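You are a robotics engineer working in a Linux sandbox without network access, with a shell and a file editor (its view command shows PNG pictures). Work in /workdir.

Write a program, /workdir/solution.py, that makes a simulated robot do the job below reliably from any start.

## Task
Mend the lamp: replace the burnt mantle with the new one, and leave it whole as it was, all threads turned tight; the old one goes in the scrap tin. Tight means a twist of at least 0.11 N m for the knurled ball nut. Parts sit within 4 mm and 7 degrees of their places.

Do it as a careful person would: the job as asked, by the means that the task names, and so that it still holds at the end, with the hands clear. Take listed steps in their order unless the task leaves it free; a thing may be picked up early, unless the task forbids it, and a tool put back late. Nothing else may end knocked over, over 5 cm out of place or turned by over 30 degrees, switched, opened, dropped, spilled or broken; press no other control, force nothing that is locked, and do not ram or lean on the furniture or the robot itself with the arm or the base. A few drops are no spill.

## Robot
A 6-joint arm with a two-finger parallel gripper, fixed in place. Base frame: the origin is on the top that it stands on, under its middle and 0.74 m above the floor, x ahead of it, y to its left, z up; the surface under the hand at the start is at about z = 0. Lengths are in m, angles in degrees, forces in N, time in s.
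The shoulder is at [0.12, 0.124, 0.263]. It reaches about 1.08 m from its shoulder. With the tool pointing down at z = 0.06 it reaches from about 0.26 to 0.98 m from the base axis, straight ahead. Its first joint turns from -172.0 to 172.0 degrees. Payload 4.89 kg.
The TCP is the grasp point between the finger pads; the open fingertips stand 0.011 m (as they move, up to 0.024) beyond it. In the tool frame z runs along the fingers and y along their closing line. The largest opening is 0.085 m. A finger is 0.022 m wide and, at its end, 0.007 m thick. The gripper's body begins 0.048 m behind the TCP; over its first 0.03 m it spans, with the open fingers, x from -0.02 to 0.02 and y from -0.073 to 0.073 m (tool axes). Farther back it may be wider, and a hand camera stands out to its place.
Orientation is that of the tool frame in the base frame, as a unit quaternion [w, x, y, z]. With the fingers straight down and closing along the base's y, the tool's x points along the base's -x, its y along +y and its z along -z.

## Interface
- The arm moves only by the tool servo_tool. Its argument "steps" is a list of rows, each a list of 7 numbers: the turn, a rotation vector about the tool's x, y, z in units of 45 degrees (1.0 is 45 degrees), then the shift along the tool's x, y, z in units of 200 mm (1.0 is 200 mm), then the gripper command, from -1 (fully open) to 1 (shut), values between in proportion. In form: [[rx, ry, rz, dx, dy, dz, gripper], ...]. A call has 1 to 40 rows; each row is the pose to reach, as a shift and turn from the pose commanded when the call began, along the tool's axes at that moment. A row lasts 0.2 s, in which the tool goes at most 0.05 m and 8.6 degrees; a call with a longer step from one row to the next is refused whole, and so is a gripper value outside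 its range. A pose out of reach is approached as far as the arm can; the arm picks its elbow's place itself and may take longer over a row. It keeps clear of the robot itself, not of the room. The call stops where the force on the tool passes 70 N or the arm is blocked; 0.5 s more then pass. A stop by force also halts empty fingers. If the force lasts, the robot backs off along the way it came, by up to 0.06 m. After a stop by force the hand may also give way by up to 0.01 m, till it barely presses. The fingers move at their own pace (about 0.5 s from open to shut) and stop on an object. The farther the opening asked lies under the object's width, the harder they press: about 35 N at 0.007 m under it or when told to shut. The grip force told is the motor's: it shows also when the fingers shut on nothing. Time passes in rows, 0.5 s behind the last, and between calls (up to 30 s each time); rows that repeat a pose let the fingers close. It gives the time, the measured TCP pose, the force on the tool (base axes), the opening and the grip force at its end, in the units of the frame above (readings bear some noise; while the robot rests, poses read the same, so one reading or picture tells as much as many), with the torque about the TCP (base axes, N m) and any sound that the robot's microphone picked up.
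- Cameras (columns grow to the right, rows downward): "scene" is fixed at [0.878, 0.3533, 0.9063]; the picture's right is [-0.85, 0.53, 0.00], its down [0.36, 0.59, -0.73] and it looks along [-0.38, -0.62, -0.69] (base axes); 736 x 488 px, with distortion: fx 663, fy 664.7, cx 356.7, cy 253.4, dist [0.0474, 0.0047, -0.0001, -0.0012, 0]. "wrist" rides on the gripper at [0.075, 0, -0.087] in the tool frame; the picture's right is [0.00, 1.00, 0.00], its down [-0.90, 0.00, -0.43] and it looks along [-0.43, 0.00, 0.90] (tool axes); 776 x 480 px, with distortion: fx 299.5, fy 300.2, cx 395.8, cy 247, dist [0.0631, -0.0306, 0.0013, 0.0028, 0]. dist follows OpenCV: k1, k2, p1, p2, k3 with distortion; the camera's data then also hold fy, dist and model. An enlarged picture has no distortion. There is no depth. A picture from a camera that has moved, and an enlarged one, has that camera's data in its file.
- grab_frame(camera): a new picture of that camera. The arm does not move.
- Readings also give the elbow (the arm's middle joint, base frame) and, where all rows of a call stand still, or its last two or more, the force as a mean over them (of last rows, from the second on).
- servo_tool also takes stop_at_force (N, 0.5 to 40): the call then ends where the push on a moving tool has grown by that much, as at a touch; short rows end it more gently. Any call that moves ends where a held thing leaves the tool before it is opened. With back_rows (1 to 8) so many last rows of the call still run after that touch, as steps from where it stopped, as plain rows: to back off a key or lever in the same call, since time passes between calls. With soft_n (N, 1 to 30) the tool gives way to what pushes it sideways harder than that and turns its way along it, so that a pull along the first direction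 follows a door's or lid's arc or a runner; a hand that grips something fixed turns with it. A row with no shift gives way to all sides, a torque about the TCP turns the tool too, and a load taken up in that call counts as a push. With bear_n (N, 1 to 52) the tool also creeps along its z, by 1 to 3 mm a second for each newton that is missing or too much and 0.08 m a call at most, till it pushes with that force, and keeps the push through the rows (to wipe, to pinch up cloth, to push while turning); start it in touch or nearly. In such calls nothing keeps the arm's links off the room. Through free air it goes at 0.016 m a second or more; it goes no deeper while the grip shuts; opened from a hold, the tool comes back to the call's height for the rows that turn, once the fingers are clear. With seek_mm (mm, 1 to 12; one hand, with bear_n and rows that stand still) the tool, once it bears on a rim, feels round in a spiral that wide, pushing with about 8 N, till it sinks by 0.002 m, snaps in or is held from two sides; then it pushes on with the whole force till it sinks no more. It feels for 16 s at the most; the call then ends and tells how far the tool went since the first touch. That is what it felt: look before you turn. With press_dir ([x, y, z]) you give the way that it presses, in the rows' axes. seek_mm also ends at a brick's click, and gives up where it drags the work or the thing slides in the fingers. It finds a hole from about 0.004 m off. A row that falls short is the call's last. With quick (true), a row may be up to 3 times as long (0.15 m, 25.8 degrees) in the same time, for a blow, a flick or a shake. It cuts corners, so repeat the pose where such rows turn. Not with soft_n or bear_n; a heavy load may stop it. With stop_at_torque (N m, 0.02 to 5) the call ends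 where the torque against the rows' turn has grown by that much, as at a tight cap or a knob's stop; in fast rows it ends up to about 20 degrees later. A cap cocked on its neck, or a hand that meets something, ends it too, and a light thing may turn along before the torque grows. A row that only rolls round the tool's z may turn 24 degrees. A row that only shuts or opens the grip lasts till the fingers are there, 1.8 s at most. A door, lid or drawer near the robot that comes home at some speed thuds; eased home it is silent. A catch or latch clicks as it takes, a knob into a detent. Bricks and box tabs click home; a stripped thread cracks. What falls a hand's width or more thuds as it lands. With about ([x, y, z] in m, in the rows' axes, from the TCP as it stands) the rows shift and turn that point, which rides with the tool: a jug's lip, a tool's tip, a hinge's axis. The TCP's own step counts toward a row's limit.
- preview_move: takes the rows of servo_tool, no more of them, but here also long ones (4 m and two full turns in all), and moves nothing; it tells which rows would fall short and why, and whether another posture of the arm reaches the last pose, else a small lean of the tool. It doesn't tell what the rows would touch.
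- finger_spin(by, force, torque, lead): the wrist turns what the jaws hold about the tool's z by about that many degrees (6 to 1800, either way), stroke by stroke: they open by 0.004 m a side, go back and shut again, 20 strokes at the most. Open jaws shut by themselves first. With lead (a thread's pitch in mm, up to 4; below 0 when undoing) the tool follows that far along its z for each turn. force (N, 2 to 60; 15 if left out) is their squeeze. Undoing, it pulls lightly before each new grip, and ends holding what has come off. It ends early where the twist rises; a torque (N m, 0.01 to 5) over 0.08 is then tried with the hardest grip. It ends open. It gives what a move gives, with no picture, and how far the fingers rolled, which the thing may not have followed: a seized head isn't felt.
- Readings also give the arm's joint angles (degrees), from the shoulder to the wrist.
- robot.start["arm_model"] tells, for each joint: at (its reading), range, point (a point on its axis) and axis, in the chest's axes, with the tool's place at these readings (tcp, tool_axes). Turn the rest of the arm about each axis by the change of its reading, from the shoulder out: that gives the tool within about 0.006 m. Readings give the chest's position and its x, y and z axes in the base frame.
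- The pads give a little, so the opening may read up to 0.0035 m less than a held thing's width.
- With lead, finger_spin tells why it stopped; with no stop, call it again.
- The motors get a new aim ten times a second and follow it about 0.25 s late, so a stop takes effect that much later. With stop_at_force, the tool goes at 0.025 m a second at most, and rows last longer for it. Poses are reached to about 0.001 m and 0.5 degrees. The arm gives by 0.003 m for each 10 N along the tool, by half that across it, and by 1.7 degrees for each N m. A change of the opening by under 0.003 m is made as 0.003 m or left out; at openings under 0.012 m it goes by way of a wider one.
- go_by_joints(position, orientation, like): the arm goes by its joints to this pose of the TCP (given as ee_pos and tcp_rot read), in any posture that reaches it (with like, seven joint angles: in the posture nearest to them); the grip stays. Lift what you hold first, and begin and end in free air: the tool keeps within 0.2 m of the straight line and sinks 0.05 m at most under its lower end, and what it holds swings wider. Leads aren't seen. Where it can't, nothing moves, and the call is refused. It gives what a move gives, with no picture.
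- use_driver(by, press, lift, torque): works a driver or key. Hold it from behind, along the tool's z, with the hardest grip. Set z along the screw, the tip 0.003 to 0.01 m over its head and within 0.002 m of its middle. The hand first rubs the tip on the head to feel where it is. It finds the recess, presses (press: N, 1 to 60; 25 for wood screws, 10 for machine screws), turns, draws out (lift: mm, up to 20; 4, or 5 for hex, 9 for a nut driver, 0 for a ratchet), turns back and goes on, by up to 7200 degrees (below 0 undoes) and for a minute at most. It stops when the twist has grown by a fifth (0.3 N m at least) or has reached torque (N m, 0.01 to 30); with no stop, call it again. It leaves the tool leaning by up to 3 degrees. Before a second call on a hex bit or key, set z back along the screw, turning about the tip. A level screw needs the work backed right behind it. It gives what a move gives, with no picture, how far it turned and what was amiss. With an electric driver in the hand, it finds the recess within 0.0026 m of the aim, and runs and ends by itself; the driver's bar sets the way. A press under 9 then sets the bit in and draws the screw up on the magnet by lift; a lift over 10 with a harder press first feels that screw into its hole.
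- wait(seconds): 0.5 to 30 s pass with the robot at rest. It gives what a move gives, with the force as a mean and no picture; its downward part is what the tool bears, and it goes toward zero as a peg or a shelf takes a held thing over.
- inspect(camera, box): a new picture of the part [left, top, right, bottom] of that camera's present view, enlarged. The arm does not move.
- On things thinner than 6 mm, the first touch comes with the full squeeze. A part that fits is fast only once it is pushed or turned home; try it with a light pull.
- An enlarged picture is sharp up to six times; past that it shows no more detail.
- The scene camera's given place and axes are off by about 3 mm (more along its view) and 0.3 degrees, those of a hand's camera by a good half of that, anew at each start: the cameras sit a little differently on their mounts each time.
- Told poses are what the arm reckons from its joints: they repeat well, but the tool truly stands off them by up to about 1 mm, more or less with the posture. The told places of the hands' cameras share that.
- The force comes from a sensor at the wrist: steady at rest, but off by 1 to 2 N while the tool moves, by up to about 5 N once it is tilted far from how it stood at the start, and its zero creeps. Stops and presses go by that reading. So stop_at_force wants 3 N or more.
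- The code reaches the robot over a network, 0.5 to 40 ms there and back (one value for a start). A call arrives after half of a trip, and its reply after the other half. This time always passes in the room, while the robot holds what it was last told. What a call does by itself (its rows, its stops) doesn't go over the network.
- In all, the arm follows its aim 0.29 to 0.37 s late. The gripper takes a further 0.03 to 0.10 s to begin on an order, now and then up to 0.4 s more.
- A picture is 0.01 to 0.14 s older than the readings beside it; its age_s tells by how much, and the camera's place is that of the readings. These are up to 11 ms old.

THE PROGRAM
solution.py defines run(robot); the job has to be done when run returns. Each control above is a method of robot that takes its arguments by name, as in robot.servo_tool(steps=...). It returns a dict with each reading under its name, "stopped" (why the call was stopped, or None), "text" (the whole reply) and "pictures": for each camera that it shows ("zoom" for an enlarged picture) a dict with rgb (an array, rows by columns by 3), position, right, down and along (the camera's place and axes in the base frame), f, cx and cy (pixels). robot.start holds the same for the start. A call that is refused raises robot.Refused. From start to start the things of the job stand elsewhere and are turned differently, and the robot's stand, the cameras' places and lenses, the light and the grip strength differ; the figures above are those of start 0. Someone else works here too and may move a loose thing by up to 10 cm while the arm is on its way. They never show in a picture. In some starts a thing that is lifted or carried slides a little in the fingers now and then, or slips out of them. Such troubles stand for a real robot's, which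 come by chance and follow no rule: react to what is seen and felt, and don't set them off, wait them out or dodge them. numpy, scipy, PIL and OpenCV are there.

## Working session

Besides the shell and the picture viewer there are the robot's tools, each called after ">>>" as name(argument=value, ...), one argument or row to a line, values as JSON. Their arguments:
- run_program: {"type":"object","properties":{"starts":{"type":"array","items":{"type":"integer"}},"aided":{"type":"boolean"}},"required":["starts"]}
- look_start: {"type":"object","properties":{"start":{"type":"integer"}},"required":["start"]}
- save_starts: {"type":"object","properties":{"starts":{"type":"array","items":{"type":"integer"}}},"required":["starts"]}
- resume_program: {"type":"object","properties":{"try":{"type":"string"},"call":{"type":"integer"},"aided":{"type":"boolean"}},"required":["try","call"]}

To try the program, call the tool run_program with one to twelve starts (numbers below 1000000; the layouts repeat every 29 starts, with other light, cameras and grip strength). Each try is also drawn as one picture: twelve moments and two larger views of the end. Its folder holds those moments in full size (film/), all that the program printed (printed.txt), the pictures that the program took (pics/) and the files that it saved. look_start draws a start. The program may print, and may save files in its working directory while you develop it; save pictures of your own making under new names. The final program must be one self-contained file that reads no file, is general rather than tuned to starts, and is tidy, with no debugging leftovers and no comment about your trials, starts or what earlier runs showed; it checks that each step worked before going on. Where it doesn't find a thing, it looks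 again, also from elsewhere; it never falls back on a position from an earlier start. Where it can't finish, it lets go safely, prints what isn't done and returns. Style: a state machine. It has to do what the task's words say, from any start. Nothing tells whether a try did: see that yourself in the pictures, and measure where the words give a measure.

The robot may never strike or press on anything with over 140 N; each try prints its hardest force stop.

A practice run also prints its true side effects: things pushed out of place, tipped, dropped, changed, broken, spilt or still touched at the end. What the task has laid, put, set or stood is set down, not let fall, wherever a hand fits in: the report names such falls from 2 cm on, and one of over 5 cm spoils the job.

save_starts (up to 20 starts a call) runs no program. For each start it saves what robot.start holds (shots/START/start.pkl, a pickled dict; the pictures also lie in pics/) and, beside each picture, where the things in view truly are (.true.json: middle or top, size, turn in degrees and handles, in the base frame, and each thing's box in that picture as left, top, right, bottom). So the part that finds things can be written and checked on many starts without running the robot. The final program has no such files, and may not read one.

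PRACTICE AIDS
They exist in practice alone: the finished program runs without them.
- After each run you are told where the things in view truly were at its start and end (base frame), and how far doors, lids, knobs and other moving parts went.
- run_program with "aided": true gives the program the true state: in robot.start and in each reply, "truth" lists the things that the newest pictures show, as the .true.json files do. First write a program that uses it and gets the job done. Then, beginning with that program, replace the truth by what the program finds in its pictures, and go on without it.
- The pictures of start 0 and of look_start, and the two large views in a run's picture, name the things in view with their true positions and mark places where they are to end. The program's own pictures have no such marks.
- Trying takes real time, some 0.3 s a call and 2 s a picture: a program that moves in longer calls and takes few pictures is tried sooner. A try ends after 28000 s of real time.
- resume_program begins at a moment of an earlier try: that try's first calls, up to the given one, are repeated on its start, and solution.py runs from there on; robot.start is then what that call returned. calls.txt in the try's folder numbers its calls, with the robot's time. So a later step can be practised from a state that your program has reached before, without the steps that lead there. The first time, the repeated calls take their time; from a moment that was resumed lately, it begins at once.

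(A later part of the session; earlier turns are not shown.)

```bash
cd /workdir && cat src/6_job.py
```

```text
# ---------------------------------------------------------------- the job

class Site(Enum):
    TABLE = "set aside"
    TIN = "put in the scrap tin"
    LAMP = "fitted to the lamp"


class State(Enum):
    FIND_LAMP = auto()
    SURVEY = auto()
    LOCATE = auto()
    UNSCREW = auto()
    PICK = auto()
    PARK = auto()
    DISCARD = auto()
    SEAT = auto()
    SCREW = auto()
    NEXT_ORDER = auto()
    RECOVER = auto()
    GIVE_UP = auto()
    WITHDRAW = auto()
    END = auto()


ORDERS = ((NUT, Site.TABLE), (COVER, Site.TABLE), (HOOD, Site.TABLE), (GLOBE, Site.TABLE),
          (BURNT, Site.TIN), (NEW, Site.LAMP),
          (GLOBE, Site.LAMP), (HOOD, Site.LAMP), (COVER, Site.LAMP), (NUT, Site.LAMP))
STATES_PER_ORDER = 30
STROKE = 320.0
TIGHT = 0.15    # N m; leaves a margin over the twist asked for
POKES = [np.zeros(3)] + [bearing(a) * r for r in (1.0, 2.0) for a in (0, 180, 60, 240, 120, 300)]


class Job:
    """The state machine: each State is a method of the same name that returns the next State."""

    def __init__(self, robot):
        self.robot, self.arm = robot, Arm(robot)
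        self.orders = list(ORDERS)
        self.states_left = STATES_PER_ORDER
        self.views = []
        self.table = None
        self.lamp = None        # foot of the lamp's axis
        self.peg = None         # from there to the burnt mantle's peg
        self.places = {}        # feet of the things that are off the lamp
        self.turned = dict.fromkeys((COVER, HOOD, GLOBE), 0.0)
        self.foot = None        # of the present part, as last seen
        self.tight = False

    def run(self):
        state = State.FIND_LAMP
        while state is not State.END:
            self.states_left -= 1
            if self.states_left == 0:
                state = State.GIVE_UP
            try:
                state = getattr(self, state.name.lower())()
            except (Setback, self.robot.Refused) as setback:
                print(f"{state.name}, {self.part.name}: {setback}")
                self.note_loss()
                state = {State.GIVE_UP: State.WITHDRAW, State.WITHDRAW: State.END}.get(state, State.RECOVER)
        for part, site in self.orders:
            print(f"Not done: the {part.name} is not {site.value}.")
        if not self.orders:
            print("The lamp is mended and the burnt mantle is in the scrap tin.")

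    @property
    def part(self):
        return (self.orders or ORDERS[-1:])[0][0]

    @property
    def goal(self):
        return self.orders[0][1]

    # -- states

    def find_lamp(self):
        """Find the lamp roughly, in the first pictures or else in a sweep over the arm's reach."""
        if not self.views:
            start = self.robot.start
            self.views = [View(start["pictures"]["scene"]),
                          View(start["pictures"]["wrist"], start["ee_pos"], start["width"])]
        else:
            azimuth = 50.0 * ((len(self.views) - 1) % 5 - 2)
            self.views.append(self.overview(bearing(azimuth) * 0.65, azimuth))
        places = grid_round(np.zeros(3), 1.0, 0.01)
        scores = sum(lamp_likeness(view, places) for view in self.views)
        if scores.max() < 0.6:
            return State.FIND_LAMP
        self.lamp = peaks(places, scores, 1, 0.1)[0]
        return State.SURVEY

    def survey(self):
        """View the lamp and the table from opposite sides; that also calibrates the camera."""
        arm = self.arm
        arm.mount, sightings = np.zeros(6), []
        first = angle_of(self.lamp) + np.copysign(90, wrap(arm.heading - angle_of(self.lamp)))
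        for heading, close in ((first, False), (first, True), (first + 180, True), (first + 180, False)):
            view = self.lamp_view(heading) if close else self.overview(self.lamp + UP * 0.15, heading)
            place = spot(view, CLOSED_LAMP, self.lamp, 0.13)
            if place is None or (sightings and apart(place, self.lamp) > 0.012):
                raise Setback("the lamp is not where it seemed to be")
            self.lamp = place
            sightings.append((view, place))
        loose = (0.01, 0.01, 0.004)
        groups = [[(view, fit(view, (rings + [0, part.seat],), place, reach=0.002, shift=loose))
                   for view, place in sightings]
                  for part in (HOOD, COVER, NUT) for rings in part.outlines[:1]]
        arm.mount = calibrate(groups)
        self.lamp = np.mean([spot(view, CLOSED_LAMP, place, 0.01) for view, place in sightings[1:3]], axis=0)
        self.views += [sightings[0][0], sightings[3][0]]
        self.table = Table(self.lamp)
        for view in self.views:
            self.table.add(view)
        for thing in (NEW, TIN):
            self.places[thing] = self.search(thing)
        self.states_left = STATES_PER_ORDER
        return State.LOCATE

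    def locate(self):
        """See where the present part is, and choose what it needs."""
        part = self.part
        looks = [self.see_on_table, self.see_on_lamp]
        for look in looks if part in self.places else looks[::-1]:
            self.foot = look(part)
            if self.foot is not None:
                break
        else:
            raise Setback("it is nowhere to be seen")
        if look == self.see_on_table:
            self.places[part], self.tight = self.foot, False
            return State.NEXT_ORDER if self.goal is Site.TABLE else State.PICK
        self.places.pop(part, None)
        seated = self.goal is Site.LAMP and abs(self.foot[2] - part.seat) < 0.0025
        if part is not NUT:
            return State.NEXT_ORDER if seated else State.PICK
        if self.goal is Site.LAMP and not self.tight:
            return State.SCREW
        return State.NEXT_ORDER if seated else State.UNSCREW

    def unscrew(self):
        """Undo the nut stroke by stroke, till it follows a light pull."""
        arm, foot, lead = self.arm, self.foot, PITCH * STROKE / 360
        self.tight = False
        for _ in range(10):
            self.take_nut(foot, STROKE / 2)
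            arm.roll(-STROKE, -lead)
            foot = foot + UP * lead
            hold = Hold(NUT, arm, foot)
            if foot[2] > NUT.entry - 2.5 * PITCH and self.comes_free():
                arm.hold = hold
                return State.PARK
        raise Setback("it does not come off")

    def pick(self):
        """Grip the part and lift it clear of what guides it."""
        arm, part, foot = self.arm, self.part, self.foot
        heading = self.stance(part, foot, arm.heading)
        arm.set_jaws(part.opening)
        arm.go(part.grip_place(foot, heading), heading, part.tilt)
        arm.grasp(part)
        arm.hold, start = Hold(part, arm, foot), arm.place
        self.note_turn(part, -heading)
        lift = 0.01 if part in self.places else part.entry - part.seat + 0.01
        if arm.move(start + UP * lift, step=0.003, force=8):
            arm.move(start, step=0.003, force=8)
            self.let_go()
            raise Setback("it sticks")
        arm.rise()
        return {Site.TABLE: State.PARK, Site.TIN: State.DISCARD, Site.LAMP: State.SEAT}[self.goal]

    def park(self):
        """Stand the held part on a free patch of the table."""
        part = self.arm.hold.part
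        foot, heading = self.parking_place(part)
        try:
            self.set_down(foot, heading)
        except Setback:
            self.table.forbid(foot)
            raise
        self.places[part] = foot
        view = self.overview(foot, heading)
        self.table.add(view)
        there = spot(view, part, foot, 0.01) is not None
        return State.NEXT_ORDER if there and self.goal is Site.TABLE else State.LOCATE

    def discard(self):
        """Stand the burnt mantle in the tin."""
        tin = self.see_on_table(TIN)
        if tin is None:
            raise Setback("the scrap tin is nowhere to be seen")
        self.places[TIN] = tin
        self.set_down(tin + UP * TIN_FLOOR, self.arm.heading)
        self.places[BURNT] = tin
        view = self.table_view(TIN, tin)
        patches = grid_round(tin + UP * 0.025, 0.03, 0.003)[..., None, :] + RING[::9] * 0.007
        return State.NEXT_ORDER if view.share("black", patches).max() > 0.9 else State.LOCATE

    def seat(self):
        """Look at the lamp and the hold, and lower the part to its seat."""
        arm, part = self.arm, self.part
        self.places.pop(part, None)
        view = self.see_lamp()
        if part is NEW and not self.note_peg(view, PEG):
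            raise Setback("the bare peg is not to be seen")
        heading, hold = self.lamp_heading(), arm.hold
        lean, aside = abs(hold.upright_tilt - part.tilt), np.linalg.norm(hold.offset[:2])
        if not (hold.seen or part is GLOBE) or lean > 6 or (part is NUT and (lean > 4 or aside > 0.0015)):
            raise Setback("it has slid too far in the fingers")
        tilt = 0.0 if part is NUT else hold.upright_tilt
        self.lower_in(self.lamp + (self.peg if part is NEW else 0), heading, tilt)
        if part is NUT:
            return State.SCREW
        self.let_go()
        return State.LOCATE

    def screw(self):
        """Run the nut down stroke by stroke and turn it tight."""
        arm, lead = self.arm, PITCH * STROKE / 360
        foot = at_height(self.lamp, (arm.place + arm.axes @ arm.hold.offset if arm.hold else self.foot)[2])
        for _ in range(9):
            hold = arm.hold
            if not hold:
                self.take_nut(foot, -STROKE / 2)
            pace = 9.0 if hold or foot[2] < NUT.seat + 2 * PITCH else 18.0
            before = arm.roll_joint
            stopped = arm.roll(STROKE, lead + (0.0005 if hold else 0.0), pace, stop_at_torque=0.07)
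            foot[2] = max(foot[2] - PITCH * (arm.roll_joint - before) / 360, NUT.seat)
            if hold and self.comes_free():
                raise Setback("the thread did not take")
            arm.hold = None
            if stopped and foot[2] < NUT.seat + 2.5 * PITCH and self.tighten(foot):
                self.tight = True
                arm.release(NUT)
                arm.rise()
                return State.LOCATE
        raise Setback("it does not come tight")

    def next_order(self):
        part, site = self.orders.pop(0)
        print(f"The {part.name} is {site.value}.")
        self.states_left = STATES_PER_ORDER
        return State.LOCATE if self.orders else State.WITHDRAW

    def recover(self):
        """Get the hand clear; a part that it still holds is stood on the table to be taken anew."""
        arm = self.arm
        if not arm.hold:
            arm.set_jaws(max(arm.opening, self.part.opening))
        arm.rise()
        if self.table is None or TIN not in self.places:
            return State.FIND_LAMP
        return State.PARK if arm.hold else State.LOCATE

    def give_up(self):
        if self.arm.hold:
            self.set_down(*self.parking_place(self.arm.hold.part))
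        return State.WITHDRAW

    def withdraw(self):
        arm = self.arm
        if arm.hold:
            arm.move(at_height(arm.place, 0.02), step=0.003, force=4)
            self.let_go()
        arm.set_jaws(max(arm.opening, self.part.opening))
        arm.rise(0.38)
        return State.END

    # -- looking

    def overview(self, point, heading):
        """A wide view of a point from high above, or from as near to that as the arm reaches."""
        place = self.arm.aim(point, SURVEY_HEIGHT, heading)
        place[:2] *= np.clip(apart(place, [0, 0]), 0.38, 0.76) / apart(place, [0, 0])
        roll = Posture(place, heading, 0.0).roll[0]
        self.arm.go(place, heading + roll - np.clip(roll, -160, 160))
        return self.arm.look()

    def lamp_view(self, heading):
        arm = self.arm
        tilt = arm.hold.part.tilt if arm.hold else 0.0
        level = 0.19 if HOOD not in self.places and not (arm.hold and self.part is HOOD) else 0.14
        place = arm.aim(self.lamp + UP * level, arm.travel_height, heading, tilt)
        roll = Posture(place, heading, tilt).roll[0]
        arm.go(place, heading + roll - np.clip(roll, -168, 168), tilt)
        return arm.look(np.concatenate([self.lamp + RING * 0.078 + UP * z for z in (0.1, level)]
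                                       + [self.lamp + RING * 0.015 + UP * 0.25]))

    def table_view(self, thing, foot):
        arm = self.arm
        part = self.part
        heading = self.stance(part, foot, arm.heading, thing)
        middle = foot + UP * thing.height * 0.7
        arm.go(arm.aim(middle, thing.height + (0.11 if arm.hold else 0.075), heading, part.tilt), heading, part.tilt)
        return arm.look(middle + RING * (thing.radius + 0.035))

    def sides(self, point):
        return [angle_of(point) + side for side in (90, -90, 10, 150)]

    def search(self, thing):
        """The rough place of the new mantle or the tin, with more views if those at hand don't show it."""
        for heading in self.sides(self.lamp):
            guesses = colour_guesses(self.views, thing, self.lamp, 0.55)
            for guess in guesses:
                if apart(guess, self.lamp) > 0.07 and self.table.is_amid(guess, thing.radius + 0.04):
                    return guess
            self.views.append(self.overview(self.lamp + bearing(heading) * 0.22, heading + 180))
            self.table.add(self.views[-1])
        raise Setback(f"the {thing.name} is nowhere to be seen")

    def see_on_table(self, thing):
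        """The foot of a thing that stands on the table, from close by; None if it is not found."""
        guess = at_height(self.places.get(thing, self.arm.place), 0.0)
        foot = self.see_closely(thing, guess) if thing in self.places else None
        for heading in self.sides(guess):
            if foot is not None:
                break
            view = self.overview(guess, heading)
            self.table.add(view)
            rough = spot(view, thing, guess, 0.2)
            if rough is not None and apart(rough, self.lamp) > 0.06:
                foot = self.see_closely(thing, rough)
        return foot

    def see_closely(self, thing, guess):
        for _ in range(3):
            foot = spot(self.table_view(thing, guess), thing, guess, 0.03)
            if foot is None or apart(foot, guess) < 0.018:
                return foot
            guess = foot
        return None

    def see_lamp(self):
        """A close view of the lamp, which is looked for if it has been moved."""
        for heading in [None] + self.sides(self.lamp):
            if heading is not None and not self.note_lamp(self.overview(self.lamp + UP * 0.15, heading), 0.15):
                continue
            view = self.lamp_view(self.lamp_heading())
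            if self.note_lamp(view, 0.025):
                return view
        raise Setback("the lamp is nowhere to be seen")

    def note_lamp(self, view, span):
        for lamp in (CLOSED_LAMP, OPEN_LAMP):
            place = spot(view, lamp, self.lamp, span)
            if place is not None:
                tip = fit(view, ROD_TIP, place, reach=0.001)
                if tip.support > 0.8 and (NUT in self.places or self.arm.hold):
                    self.lamp = at_height(tip.place, 0.0)
                elif apart(place, self.lamp) > 0.0015:
                    self.lamp = place
                return True
        return False

    def note_peg(self, view, thing, z=0.0):
        """Find the peg that is bare or bears this thing; tells whether there is one."""
        feet = self.lamp + RING * PEG_OUT + UP * z
        shares = ndimage.uniform_filter1d(view.share(thing.colour, feet[:, None] + thing.core), 7, mode="wrap")
        match = best_match(view, thing, [fit(view, thing.outlines, feet[np.argmax(shares)], reach=0.002)])
        if match:
            self.peg = at_height(match.place - self.lamp, 0.0)
        return match is not None

    def see_on_lamp(self, part):
        """The foot of a part that is on the lamp, seated or not; None if it is not there."""
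        view = self.see_lamp()
        if part is BURNT:
            return self.lamp + self.peg + UP * part.seat if self.note_peg(view, part, part.seat) else None
        centre = self.lamp + (self.peg if part is NEW else 0)
        across = 0.0004 if part in (NUT, NEW) else 0.003
        matches = [fit(view, part.outlines, at_height(centre, z), reach=0.002, shift=(across, across, 0.003))
                   for z in np.linspace(part.seat, part.entry, 4)]
        match = best_match(view, part, matches)
        return match and match.place

    # -- planning

    def obstacles(self, without):
        things = {**self.places, CLOSED_LAMP: self.lamp}
        points = [self.table.clutter([(foot, thing.radius) for thing, foot in things.items()])]
        for thing, foot in things.items():
            if thing not in without:
                points += [foot + RING[::3] * thing.radius + UP * z
                           for z in np.arange(min(thing.height, 0.2), 0, -0.03)]
                points.append([foot + UP * thing.height])
        return cKDTree(np.concatenate(points))

    @staticmethod
    def arm_room(part, feet, heading, obstacles):
        """The room left round the arm while it grips the part at these feet; -1 if it can't."""
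        places = np.atleast_2d(part.grip_place(feet, heading))
        low = Posture(places, heading, part.tilt)
        high = Posture(places * [1, 1, 0] + UP * (OVER_ALL + part.grip[2]), heading, part.tilt)
        gaps = obstacles.query(low.centres, distance_upper_bound=0.14)[0] - low.radii
        return np.where(low.sound & high.sound, np.minimum(gaps.min(axis=1), 0.07), -1.0)

    def stance(self, part, foot, wanted, site=None):
        """The heading, near the wanted one, that leaves the arm most room at this foot."""
        on_lamp = apart(foot, self.lamp) < 0.04
        turns, cost = np.arange(-180, 180, 15), 0.00005
        if on_lamp and part in (BURNT, NEW):
            wanted, turns, cost = angle_of(self.lamp - foot), np.arange(-16, 17, 4), 0.0005
        obstacles = self.obstacles((part, site, CLOSED_LAMP if on_lamp else None))
        scores = [self.arm_room(part, foot, wanted + by, obstacles)[0] - cost * abs(by) for by in turns]
        if max(scores) < -0.05:
            raise Setback("the arm has no room to get at it")
        return wanted + turns[np.argmax(scores)]

    def lamp_heading(self):
        """The hand's heading at the lamp: a held part is to go back the way round that it was."""
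        arm, part = self.arm, self.part
        if not arm.hold:
            return arm.heading
        if part is NUT:
            return self.wound_heading(-STROKE / 2)
        foot = self.lamp + (self.peg if part is NEW else 0) + UP * part.seat
        return self.stance(part, foot, -self.turned.get(part, 0.0))

    def wound_heading(self, roll):
        return Posture(self.lamp + UP * 0.26, 0.0, 0.0).roll[0] - roll

    def parking_place(self, part):
        """A foot and heading near the lamp with free table round the part and room for the arm."""
        feet = self.table.cells[::2, ::2].reshape(-1, 3)
        ever, of_late = (room[::2, ::2].ravel() - part.radius for room in self.table.room())
        others = {**self.places, CLOSED_LAMP: self.lamp}
        gap = np.min([apart(feet, foot) - thing.radius - part.radius
                      for thing, foot in others.items() if thing is not part], axis=0)
        merit = (np.minimum(gap, 0.1) + np.minimum(ever, 0.08) + np.minimum(of_late, 0.03)
                 - 0.25 * apart(feet, self.lamp) - 0.3 * np.maximum(apart(feet, [0, 0]) - 0.75, 0))
        merit[(ever < 0.025) | (gap < 0.035)] = -np.inf
        chosen = np.argsort(-merit)[:300]
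        obstacles, turns = self.obstacles((part,)), np.arange(-180, 180, 30)
        scores = np.array([merit[chosen] - 0.0001 * abs(by)
                           + 2 * self.arm_room(part, feet[chosen], self.arm.heading + by, obstacles)
                           for by in turns])
        k, n = np.unravel_index(np.argmax(scores), scores.shape)
        if scores[k, n] < -1:
            raise Setback("there is no free place on the table")
        return feet[chosen[n]], self.arm.heading + turns[k]

    # -- handling

    def note_loss(self):
        """A part that has left the fingers is to be looked for beneath them."""
        arm = self.arm
        if arm.hold and not arm.grips(arm.hold.part):
            part, foot = arm.hold.part, at_height(arm.place + arm.axes @ arm.hold.offset, 0.0)
            self.note_turn(part, arm.heading)
            self.places[part], arm.hold = foot, None
            if apart(foot, self.lamp) < 0.04:
                del self.places[part]

    def note_turn(self, part, degrees):
        if part in self.turned:
            self.turned[part] += degrees

    def let_go(self):
        arm, part = self.arm, self.arm.hold.part
        self.note_turn(part, arm.heading)
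        arm.release(part)
        arm.rise(arm.place[2] + 0.07 if arm.place[2] < 0.12 else None)

    def set_down(self, foot, heading):
        """Lower the held part till it stands, and let go of it."""
        arm = self.arm
        tilt = arm.hold.upright_tilt
        place = foot - tool_axes(heading, tilt) @ arm.hold.offset
        arm.go(place + UP * 0.02, heading, tilt)
        if not arm.move(place - UP * 0.007, step=0.002, force=3):
            raise Setback("nothing bears it there")
        self.let_go()

    def lower_in(self, centre, heading, tilt):
        """Lower the held part over its rod or peg or into its tray, feeling round for the way."""
        arm, part = self.arm, self.arm.hold.part
        seated = at_height(centre, part.seat) - tool_axes(heading, tilt) @ arm.hold.offset
        depth = part.entry - part.seat
        arm.go(seated + UP * (depth + 0.01), heading, tilt)
        for poke in POKES:
            place = seated + facing(heading) @ poke * (0.003 if part is GLOBE else 0.0015)
            arm.move(place + UP * (depth + 0.005), heading, tilt)
            free = arm.feel("contact_force", 2)
            for _ in range(4):
                touched = arm.move(place - UP * 0.004, step=0.001 if part is NUT else 0.0015, force=4)
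                gap = arm.place[2] - seated[2]
                if not touched:
                    raise Setback("nothing bears it on the lamp")
                if gap < 0.002 or (part is NUT and gap < depth + 0.002):
                    return
                if gap > depth - 0.0005:
                    break
                push = (arm.feel("contact_force", 2) - free) * [1, 1, 0]
                place = place + push / max(np.linalg.norm(push), 1.0) * 0.0005
                arm.move(at_height(place, arm.place[2] + 0.0005))
            if gap < 0.4 * depth:
                return
            arm.move(at_height(place, seated[2] + depth + 0.005), step=0.005)
        raise Setback("it does not go down to its seat")

    def take_nut(self, foot, roll):
        """Grip the nut on the lamp anew, with the roll joint wound to this angle."""
        arm, heading = self.arm, self.wound_heading(roll)
        arm.set_jaws(NUT.opening)
        place = NUT.grip_place(foot, heading)
        if apart(arm.place, place) < 0.005:
            arm.roll(roll - arm.roll_joint)
            arm.move(place, heading, 0.0)
        else:
            arm.go(place, heading)
        arm.grasp(NUT)

    def comes_free(self):
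        return not self.arm.move(self.arm.place + UP * 0.005, step=0.0006, force=3)

    def tighten(self, foot):
        """Turn the nut on by small steps while bearing down on it; tells whether it came tight."""
        arm = self.arm
        self.take_nut(foot, 0.0)
        zero = arm.feel("torque", 5)[2]
        arm.roll(0.0, 0.0015)
        for _ in range(16):
            arm.roll(2.5)
            if arm.feel("torque", 2)[2] - zero > TIGHT and arm.feel("torque", 4)[2] - zero > TIGHT:
                return True
        return False


def run(robot):
    Job(robot).run()
```

```bash
cd /workdir && cat dbg.py mk.sh t8.py tv.py ed.py mont.py; ls runs
```

```text
# ---- development logging
import time as _t, traceback as _tb, pickle as _pk
_T0=_t.time(); _f=open('log.txt','w'); _truth={}; _N=[0]
np.set_printoptions(precision=1,suppress=True,linewidth=200)
def _log(*a): print(*a,file=_f,flush=True)
def _mm(v): return None if v is None else np.round(np.asarray(v,float)*1e3,1).tolist()
_names={'ball nut':'knurled ball nut','rain cover':'rain cover','hood':'lamp hood','globe':'glass globe','burnt mantle':'burnt mantle','new mantle':'new mantle','lamp':'camp lamp base','scrap tin':'scrap tin'}
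def _tr(name):
    t=_truth.get(_names.get(name)); return t and ('T',t.get('centre'),t.get('yaw'),t.get('tilt'),t.get('foot_top_z'))
class _Robot:
    def __init__(s,r): s.r=r; s.start=r.start; s.Refused=r.Refused
    def __getattr__(s,n):
        def call(**kw):
            _N[0]+=1; o=getattr(s.r,n)(**kw); t=o.get('truth')
            if t:
                for x in (t.get('things',t) if isinstance(t,dict) else t): _truth[x['name']]=x
            if n=='servo_tool':
                ex=[l[:150] for l in o['text'].split('\n') if not l.startswith(('chest','elbow','time_s','ee_pos','tcp_rot','contact_force','torque','width','grip_force','joint','mean force','stops so','hardest'))]
                _log('   #%d'%_N[0],'t',o['time_s'],'n',len(kw['steps']),{k:v for k,v in kw.items() if k!='steps'} or '',_mm(o['ee_pos']),'j6',o['joint angles'][6],'F',o['contact_force'],'Tz',o['torque'][2],'w',o['width'],o['grip_force'],*ex)
            else: _log('  #%d'%_N[0],n,kw,'wall %.0f'%(_t.time()-_T0))
            return o
        return call
def _wrap(cls,name,show):
    f=getattr(cls,name)
    def g(s,*a,**k):
        r=f(s,*a,**k); show(s,r,*a); return r
    setattr(cls,name,g)
def _state(name):
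    f=getattr(Job,name)
    def g(s):
        _log('==',name,s.part.name,'call',_N[0],'t',s.arm.reading['time_s'],'wall %.0f'%(_t.time()-_T0))
        try: return f(s)
        except Exception as e: _log('!! ',repr(e)); raise
    setattr(Job,name,g)
for _s in State:
    if _s is not State.END: _state(_s.name.lower())
_wrap(Job,'survey',lambda s,r:_log(' mount',_mm(s.arm.mount[:3]),np.round(np.degrees(s.arm.mount[3:]),2).tolist(),'lamp',_mm(s.lamp),_tr('lamp'),{k.name:_mm(v) for k,v in s.places.items()}))
_wrap(Job,'note_lamp',lambda s,r,*a:_log(' lamp',r,_mm(s.lamp),_tr('lamp')))
_wrap(Job,'note_peg',lambda s,r,*a:_log(' peg',r,_mm(s.peg),None if s.peg is None else '%.1f deg'%angle_of(s.peg)))
_wrap(Job,'see_on_lamp',lambda s,r,p:_log(' on lamp',p.name,_mm(r),_tr(p.name)))
_wrap(Job,'see_on_table',lambda s,r,p:_log(' on table',p.name,_mm(r),_tr(p.name)))
_wrap(Job,'parking_place',lambda s,r,p:_log(' parking',p.name,_mm(r[0]),round(r[1]),'room %.3f'%s.arm_room(p,r[0],r[1],s.obstacles((p,)))[0]))
_wrap(Job,'stance',lambda s,r,p,f,w,site=None:_log(' stance',p.name,round(r),'wanted',round(w),'room %.3f'%s.arm_room(p,f,r,s.obstacles((p,site,CLOSED_LAMP if apart(f,s.lamp)<0.04 else None)))[0]))
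_wrap(Hold,'watch',lambda s,r,v:_log(' hold',s.part.name,s.seen,'off nominal',_mm(facing(angle_of(v.tool[:,1])-90).T@v.tool@s.offset+s.part.grip),'lean',np.round(np.degrees((facing(angle_of(v.tool[:,1])-90).T@v.tool@s.axes)[:2,2]),1).tolist(),'centre',_mm(v.tcp+v.tool@(s.offset+s.axes[:,2]*s.part.height/2)),_tr(s.part.name)))
_bm=best_match
def best_match(view,thing,matches):
    r=_bm(view,thing,matches); _log('  match',thing.name,[(round(float(m.support),2),round(float(view.share(thing.colour,m.place+thing.core@m.axes.T)),2)) for m in matches]); return r
_look=Arm.look; _poses=[]
def _lk(s,points=None):
    h=s.hold and (s.hold.part.name,s.hold.offset.copy(),s.hold.axes.copy())
    v=_look(s,points); _poses.append(dict(call=_N[0],tcp=s.place,width=s.reading['width'],mount=s.mount,hold=h,truth=dict(_truth))); _pk.dump(_poses,open('poses.pkl','wb')); return v
Arm.look=_lk
def run(robot):
    try: Job(_Robot(robot)).run()
    except Exception: _log(_tb.format_exc()); print(_tb.format_exc()[-700:])
#!/bin/bash
cd /workdir; cat src/[0-9]_*.py > solution.py; [ "$1" = dbg ] && cat dbg.py >> solution.py; python -c "
import ast;ast.parse(open('/workdir/solution.py').read())" && wc -l solution.py
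# dry run of the planning code on stored survey views
import os; os.chdir('/workdir')
from tv import *
exec(''.join(open(f).read() for f in sorted(glob.glob('/workdir/src/[5-9]_*.py'))))
ims=[]
for s in [1,4,5,6,12,14,21,25]:
    d=pickle.load(open(f'shots/{s}/start.pkl','rb')); T=truth(s); L=T['camp lamp base']
    class R: start=d
    j=Job(R); j.views=[View(d['pictures']['scene']),View(d['pictures']['wrist'],d['ee_pos'],d['width'])]+views9(s)[0]
    j.lamp=L; j.table=Table(L)
    for v in j.views: j.table.add(v)
    for k in (NEW,TIN): j.places[k]=j.search(k)
    out=['roll %.1f %.1f'%(Posture(j.arm.place,j.arm.heading,j.arm.tilt).roll[0],j.arm.roll_joint)]; t=time.time()
    for p in (NUT,COVER,HOOD,GLOBE):
        f,h=j.parking_place(p); out.append('%s %.2f h%d r%.3f'%(p.name,apart(f,L),h,j.arm_room(p,f,h,j.obstacles((p,)))[0])); j.places[p]=f
    for p,k in ((BURNT,TIN),(NEW,NEW),(GLOBE,GLOBE),(HOOD,HOOD),(COVER,COVER),(NUT,NUT)):
        h=j.stance(p,j.places[k],0,k); out.append('%s h%d r%.3f'%(k.name[:4],h,j.arm_room(p,j.places[k],h,j.obstacles((p,k)))[0]))
    rooms=[]
    for a in range(0,360,30):
        f=L+bearing(a)*PEG_OUT+UP*.116; h=j.stance(NEW,f,0); rooms.append(j.arm_room(NEW,f,h,j.obstacles((NEW,CLOSED_LAMP)))[0])
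    print(s,*out,'peg rooms min %.3f'%min(rooms),'%.1fs'%(time.time()-t),sep=' | ')
    tb=j.table; im=np.zeros(tb.top.shape+(3,),np.uint8); im[tb.seen]=60; im[tb.wood]=(120,70,30); im[tb.top]=(220,190,140)
    im=cv2.resize(im,None,fx=4,fy=4,interpolation=cv2.INTER_NEAREST)
    for k,f in {**j.places,CLOSED_LAMP:L}.items():
        q=(f-tb.cells[0,0])/0.01*4+2; cv2.circle(im,(int(q[1]),int(q[0])),int(k.radius*400),(255,0,0) if k in (NEW,TIN) else (0,0,255),2)
    ims.append(im[::-1,::-1].copy())
sheet(ims,4,400)
import os,glob,re,json,pickle,time
exec(''.join(open(f).read() for f in sorted(glob.glob('/workdir/src/[1-4]_*.py'))))
from util import load
from PIL import Image
np.set_printoptions(precision=2,suppress=True,linewidth=160)
def view_of(path,opening=0.085,mount=np.zeros(6)):
    c=load(path)
    if 'scene' in path: return View(c)
    A=np.stack([c['right'],c['down'],c['along']],1); R=A@CAMERA_AXES.T
    return View(c,c['position']-R@CAMERA_PLACE,opening,mount)
def truth(s):
    T={}
    for c in ['scene','wrist']:
        for t in json.load(open(f'/workdir/shots/{s%29}/pics/000_{c}.true.json'))['things']: T[t['name']]=np.array(t.get('centre',t.get('top')))*[1,1,0]
    return T
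def draw(view,outs,m,im=None):
    im=np.clip(view.rgb,0,255).astype(np.uint8).copy() if im is None else im
    cs,_=cv2.findContours(view.hidden,cv2.RETR_LIST,cv2.CHAIN_APPROX_NONE); cv2.drawContours(im,cs,-1,(0,0,255),1)
    if m is not None:
        p,n=trace_all(view,outs,m.place,m.axes,120)
        for u in view.project(m.place+p@m.axes.T): cv2.circle(im,(int(round(u[0])),int(round(u[1]))),1,(255,0,0),-1)
        for u in m.edges: cv2.circle(im,(int(round(u[0])),int(round(u[1]))),1,(0,255,0),-1)
    return im
def sheet(ims,cols,w,path='/tmp/m.png'):
    ims=[cv2.resize(i,(w,int(i.shape[0]*w/i.shape[1])),interpolation=cv2.INTER_AREA) for i in ims]; H=max(i.shape[0] for i in ims)
    o=np.zeros((H*((len(ims)+cols-1)//cols),w*cols,3),np.uint8)
    for k,i in enumerate(ims): o[k//cols*H:k//cols*H+i.shape[0],k%cols*w:k%cols*w+w]=i
    Image.fromarray(o).save(path)
def raised(part): return tuple(r+[0,part.seat] for r in part.outlines)
def poses(run,tag):
    return [np.array(eval(re.search(r' p (\[.*?\])',l).group(1))) for l in open(f'runs/{run}/printed.txt') if l.startswith(tag)]
def views9(s):
    run=f'009_start{s}'; z=sorted(glob.glob(f'runs/{run}/pics/*zoom.png'))[:2]; w=sorted(glob.glob(f'runs/{run}/pics/*wrist.png'))[1:3]
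    return [View(load(f),p,0.085) for f,p in zip(w,poses(run,'survey'))],[View(load(f),p,0.085) for f,p in zip(z,poses(run,'calib'))]
def offset0():
    d=pickle.load(open('shots/0/start.pkl','rb')); c=d['pictures']['wrist']
    A=np.stack([c['right'],c['down'],c['along']],1); R=A@CAMERA_AXES.T
    return np.array(c['position'])-R@CAMERA_PLACE-d['ee_pos']
def view0(path,opening,mount=np.zeros(6)):
    c=load('runs/'+path+'.png'); A=np.stack([c['right'],c['down'],c['along']],1); R=A@CAMERA_AXES.T
    return View(c,c['position']-R@CAMERA_PLACE-offset0(),opening,mount)
def refine(name,rings,items,sig=0.6,zsig=0.0004,rounds=4,show=None):
    # items: (view, foot guess); returns refined rings (mm)
    r0=np.array(rings,float); rings=r0.copy(); feet=[np.array(f,float) for v,f in items]; z0=[f[2] for f in feet]
    for it in range(rounds):
        obs=[]
        for k,(v,f) in enumerate(items):
            p,n=trace(v,rings/1e3,feet[k],np.eye(3),160); px=v.project(feet[k]+p)
            off,st=find_edges(v,px,n,max(2.5,v.pixels_per_m(feet[k]+UP*rings[-1,1]/1e3)*0.0012/(1+it)))
            ok=v.sees(px)&(st>1.5); obs.append((px[ok]+n[ok]*off[ok,None],n[ok]))
        th=np.radians(np.arange(0,360,2)); C=np.stack([np.cos(th),np.sin(th),0*th],1)
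        def res(x):
            R=r0+x[:r0.size].reshape(-1,2); pts=np.concatenate([C*a+UP*b for a,b in R/1e3]); out=[x[:r0.size]/sig]
            for k,(v,f) in enumerate(items):
                d=x[r0.size+3*k:][:3]; px=v.project(np.array(f)+d/1e3+pts); e,n=obs[k]
                s=np.sign(((e-px.mean(0))*n).sum(1))[:,None]*n
                out+= [((px@s.T).max(0)-(e*s).sum(1))*0.5,d/[2,2,zsig*1e3]]
            return np.concatenate(out)
        r=least_squares(res,np.zeros(r0.size+3*len(items)),loss='soft_l1',f_scale=0.7,diff_step=None,x_scale=1.0)
        rings=r0+r.x[:r0.size].reshape(-1,2); D=r.x[r0.size:].reshape(-1,3); feet=[np.array(f)+d/1e3 for (v,f),d in zip(items,D)]
    print(name,np.round(rings,1).tolist(),'rms %.2f'%(2*np.median(np.abs(r.fun))),np.round(D,1).tolist())
    if show is not None:
        for (v,f),q in zip(items,feet): show.append(draw(v,(rings/1e3,),fit(v,(rings/1e3,),q,reach=0.0005)))
    return rings
def sub(f,pairs):
    f='/workdir/src/'+f; s=open(f).read()
    for a,b in pairs:
        assert s.count(a)==1,(a,s.count(a))
        s=s.replace(a,b)
    open(f,'w').write(s)
import sys
from PIL import Image, ImageDraw
out=sys.argv[1]; cols=int(sys.argv[2]); w=int(sys.argv[3]); fs=sys.argv[4:]
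ims=[Image.open(f).convert('RGB') for f in fs]
ims=[i.resize((w,int(i.size[1]*w/i.size[0])),Image.LANCZOS) for i in ims]
H=max(i.size[1] for i in ims)
o=Image.new('RGB',(w*cols,H*((len(ims)+cols-1)//cols)))
for k,i in enumerate(ims):
    ImageDraw.Draw(i).text((3,3),fs[k].replace('runs/','').replace('pics/',''),fill=(255,255,0))
    o.paste(i,((k%cols)*w,(k//cols)*H))
o.save(out)
003_start0
004_start0
005_start0
006_start0
007_start0
008_start0
009_start1
009_start12
009_start14
009_start21
009_start25
009_start4
009_start5
009_start6
```

```bash
cd /workdir && ./mk.sh dbg
```

```text
1294 solution.py
```

>>> run_program(
  starts=[0,1,5,12],
  aided=true,
)

```text
start 0: the program ran to its end; ended at 62 s after 42 calls; force stops 0; side effects: none; picture: runs/010_start0/film.png
truly, at the start (base frame, m): camp lamp base middle [0.568, -0.301, 0.118], turned -167.0 degrees; white mantle middle [0.592, -0.295, 0.139], turned -167.0 degrees; new mantle middle [0.458, -0.194, 0.023], turned 85.0 degrees; glass globe middle [0.568, -0.301, 0.143], turned -167.0 degrees; lamp hood middle [0.568, -0.301, 0.198], turned -167.0 degrees; rain cover middle [0.568, -0.301, 0.222], turned -167.0 degrees; knurled ball nut middle [0.568, -0.301, 0.242], turned -167.0 degrees; mantle scrap top [0.769, -0.292, 0.004], turned -180.0 degrees
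truly, at the end (base frame, m): camp lamp base middle [0.568, -0.301, 0.118], turned -167.0 degrees; white mantle middle [0.592, -0.295, 0.139], turned -167.0 degrees; new mantle middle [0.458, -0.194, 0.023], turned 85.0 degrees; glass globe middle [0.568, -0.301, 0.143], turned -167.0 degrees; lamp hood middle [0.568, -0.301, 0.198], turned -167.0 degrees; rain cover middle [0.568, -0.301, 0.222], turned -167.0 degrees; knurled ball nut middle [0.568, -0.301, 0.242], turned -167.0 degrees; mantle scrap top [0.769, -0.292, 0.004], turned -180.0 degrees
SURVEY, ball nut: the lamp is not where it seemed to be
SURVEY, ball nut: the lamp is not where it seemed to be
SURVEY, ball nut: the lamp is not where it seemed to be
SURVEY, ball nut: the lamp is not where it seemed to be
FIND_LAMP, ball nut: the arm fell short of its aim
FIND_LAMP, ball nut: the arm fell short of its aim
FIND_LAMP, ball nut: the arm fell short of its aim
FIND_LAMP, ball nut: the arm fell short of its aim
FIND_LAMP, ball nut: the arm fell short of its aim
FIND_LAMP, ball nut: the arm fell short of its aim
FIND_LAMP, ball nut: the arm fell short of its aim
FIND_LAMP, ball nut: the arm fell short of its aim
FIND_LAMP, ball nut: the arm fell short of its aim
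Not done: the ball nut is not set aside.
Not done: the rain cover is not set aside.
Not done: the hood is not set aside.
Not done: the globe is not set aside.
Not done: the burnt mantle is not put in the scrap tin.
Not done: the new mantle is not fitted to the lamp.
Not done: the globe is not fitted to the lamp.
Not done: the hood is not fitted to the lamp.
Not done: the rain cover is not fitted to the lamp.
Not done: the ball nut is not fitted to the lamp.

start 1: the program ran to its end; ended at 499 s after 215 calls; force stops 0; side effects: none; picture: runs/010_start1/film.png
truly, at the start (base frame, m): camp lamp base middle [0.505, -0.371, 0.118], turned -180.0 degrees; white mantle middle [0.529, -0.371, 0.139], turned -180.0 degrees; new mantle middle [0.2, -0.255, 0.023], turned -68.0 degrees; glass globe middle [0.505, -0.371, 0.143], turned -180.0 degrees; lamp hood middle [0.505, -0.371, 0.198], turned -180.0 degrees; rain cover middle [0.505, -0.371, 0.222], turned -180.0 degrees; knurled ball nut middle [0.505, -0.371, 0.242], turned -180.0 degrees; burnt mantle middle [0.481, -0.371, 0.139], turned -180.0 degrees; mantle scrap top [0.687, -0.192, 0.004], turned -60.0 degrees
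truly, at the end (base frame, m): camp lamp base middle [0.505, -0.371, 0.118], turned -180.0 degrees; white mantle middle [0.529, -0.37, 0.139], turned -180.0 degrees; new mantle middle [0.2, -0.255, 0.023], turned -68.0 degrees; glass globe middle [0.344, -0.591, 0.045], turned 120.0 degrees; lamp hood middle [0.384, -0.051, 0.017], turned -179.0 degrees; knurled ball nut middle [0.444, -0.17, 0.011], turned -120.0 degrees; burnt mantle middle [0.686, -0.194, 0.027], turned 45.0 degrees; mantle scrap top [0.687, -0.192, 0.004], turned -60.0 degrees; camp lamp leaflet middle [0.036, -0.411, 0.133], turned 177.0 degrees
The ball nut is set aside.
The rain cover is set aside.
The hood is set aside.
The globe is set aside.
The burnt mantle is put in the scrap tin.
PICK, new mantle: the arm fell short of its aim
PICK, new mantle: the arm fell short of its aim
PICK, new mantle: the arm fell short of its aim
PICK, new mantle: the arm fell short of its aim
PICK, new mantle: the arm fell short of its aim
PICK, new mantle: the arm fell short of its aim
PICK, new mantle: the arm fell short of its aim
PICK, new mantle: the arm fell short of its aim
PICK, new mantle: the arm fell short of its aim
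PICK, new mantle: the arm fell short of its aim
Not done: the new mantle is not fitted to the lamp.
Not done: the globe is not fitted to the lamp.
Not done: the hood is not fitted to the lamp.
Not done: the rain cover is not fitted to the lamp.
Not done: the ball nut is not fitted to the lamp.

start 5: the program ran to its end; ended at 65 s after 42 calls; force stops 0; side effects: none; picture: runs/010_start5/film.png
truly, at the start (base frame, m): camp lamp base middle [0.583, -0.388, 0.118], turned 145.0 degrees; white mantle middle [0.603, -0.402, 0.139], turned 145.0 degrees; new mantle middle [0.351, -0.433, 0.023], turned -125.0 degrees; glass globe middle [0.583, -0.388, 0.143], turned 145.0 degrees; lamp hood middle [0.583, -0.388, 0.198], turned 145.0 degrees; rain cover middle [0.583, -0.388, 0.222], turned 145.0 degrees; knurled ball nut middle [0.583, -0.388, 0.242], turned 145.0 degrees; burnt mantle middle [0.563, -0.375, 0.139], turned 145.0 degrees; camp lamp leaflet middle [0.068, -0.597, 0.133], turned -168.0 degrees
truly, at the end (base frame, m): camp lamp base middle [0.583, -0.388, 0.118], turned 145.0 degrees; white mantle middle [0.603, -0.402, 0.139], turned 145.0 degrees; new mantle middle [0.351, -0.433, 0.023], turned -125.0 degrees; glass globe middle [0.583, -0.388, 0.143], turned 145.0 degrees; lamp hood middle [0.583, -0.388, 0.198], turned 145.0 degrees; rain cover middle [0.583, -0.388, 0.222], turned 145.0 degrees; knurled ball nut middle [0.583, -0.388, 0.242], turned 145.0 degrees; burnt mantle middle [0.563, -0.375, 0.139], turned 145.0 degrees; mantle scrap top [0.775, -0.352, 0.004], turned -151.0 degrees
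SURVEY, ball nut: the lamp is not where it seemed to be
SURVEY, ball nut: the lamp is not where it seemed to be
SURVEY, ball nut: the lamp is not where it seemed to be
SURVEY, ball nut: the lamp is not where it seemed to be
FIND_LAMP, ball nut: the arm fell short of its aim
FIND_LAMP, ball nut: the arm fell short of its aim
FIND_LAMP, ball nut: the arm fell short of its aim
FIND_LAMP, ball nut: the arm fell short of its aim
FIND_LAMP, ball nut: the arm fell short of its aim
FIND_LAMP, ball nut: the arm fell short of its aim
FIND_LAMP, ball nut: the arm fell short of its aim
FIND_LAMP, ball nut: the arm fell short of its aim
FIND_LAMP, ball nut: the arm fell short of its aim
Not done: the ball nut is not set aside.
Not done: the rain cover is not set aside.
Not done: the hood is not set aside.
Not done: the globe is not set aside.
Not done: the burnt mantle is not put in the scrap tin.
Not done: the new mantle is not fitted to the lamp.
Not done: the globe is not fitted to the lamp.
Not done: the hood is not fitted to the lamp.
Not done: the rain cover is not fitted to the lamp.
Not done: the ball nut is not fitted to the lamp.

start 12: the program ran to its end; ended at 396 s after 188 calls; force stops 0; side effects: none; picture: runs/010_start12/film.png
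truly, at the start (base frame, m): camp lamp base middle [0.606, -0.188, 0.118], turned -149.0 degrees; white mantle middle [0.626, -0.175, 0.139], turned -149.0 degrees; new mantle middle [0.611, -0.309, 0.023], turned 7.0 degrees; glass globe middle [0.606, -0.188, 0.143], turned -149.0 degrees; lamp hood middle [0.606, -0.188, 0.198], turned -149.0 degrees; rain cover middle [0.606, -0.188, 0.222], turned -149.0 degrees; knurled ball nut middle [0.606, -0.188, 0.242], turned -149.0 degrees; mantle scrap top [0.796, -0.407, 0.004], turned 161.0 degrees
truly, at the end (base frame, m): camp lamp base middle [0.606, -0.188, 0.118], turned -149.0 degrees; white mantle middle [0.626, -0.175, 0.139], turned -149.0 degrees; new mantle middle [0.586, -0.201, 0.139], turned -82.0 degrees; glass globe middle [0.705, 0.012, 0.045], turned -149.0 degrees; lamp hood middle [0.385, -0.268, 0.017], turned 151.0 degrees; rain cover middle [0.486, -0.008, 0.008], turned -179.0 degrees; knurled ball nut middle [0.405, -0.127, 0.011], turned -64.0 degrees; burnt mantle middle [0.794, -0.408, 0.027], turned 46.0 degrees; mantle scrap top [0.796, -0.407, 0.004], turned 161.0 degrees
The ball nut is set aside.
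The rain cover is set aside.
The hood is set aside.
The globe is set aside.
The burnt mantle is put in the scrap tin.
The new mantle is fitted to the lamp.
LOCATE, globe: the arm fell short of its aim
LOCATE, globe: the arm fell short of its aim
LOCATE, globe: the arm fell short of its aim
LOCATE, globe: the arm fell short of its aim
LOCATE, globe: the arm fell short of its aim
LOCATE, globe: the arm fell short of its aim
LOCATE, globe: the arm fell short of its aim
LOCATE, globe: the arm fell short of its aim
LOCATE, globe: the arm fell short of its aim
LOCATE, globe: the arm fell short of its aim
LOCATE, globe: the arm fell short of its aim
LOCATE, globe: the arm fell short of its aim
LOCATE, globe: the arm fell short of its aim
LOCATE, globe: the arm fell short of its aim
LOCATE, globe: the arm fell short of its aim
WITHDRAW, globe: the arm fell short of its aim
Not done: the globe is not fitted to the lamp.
Not done: the hood is not fitted to the lamp.
Not done: the rain cover is not fitted to the lamp.
Not done: the ball nut is not fitted to the lamp.
```

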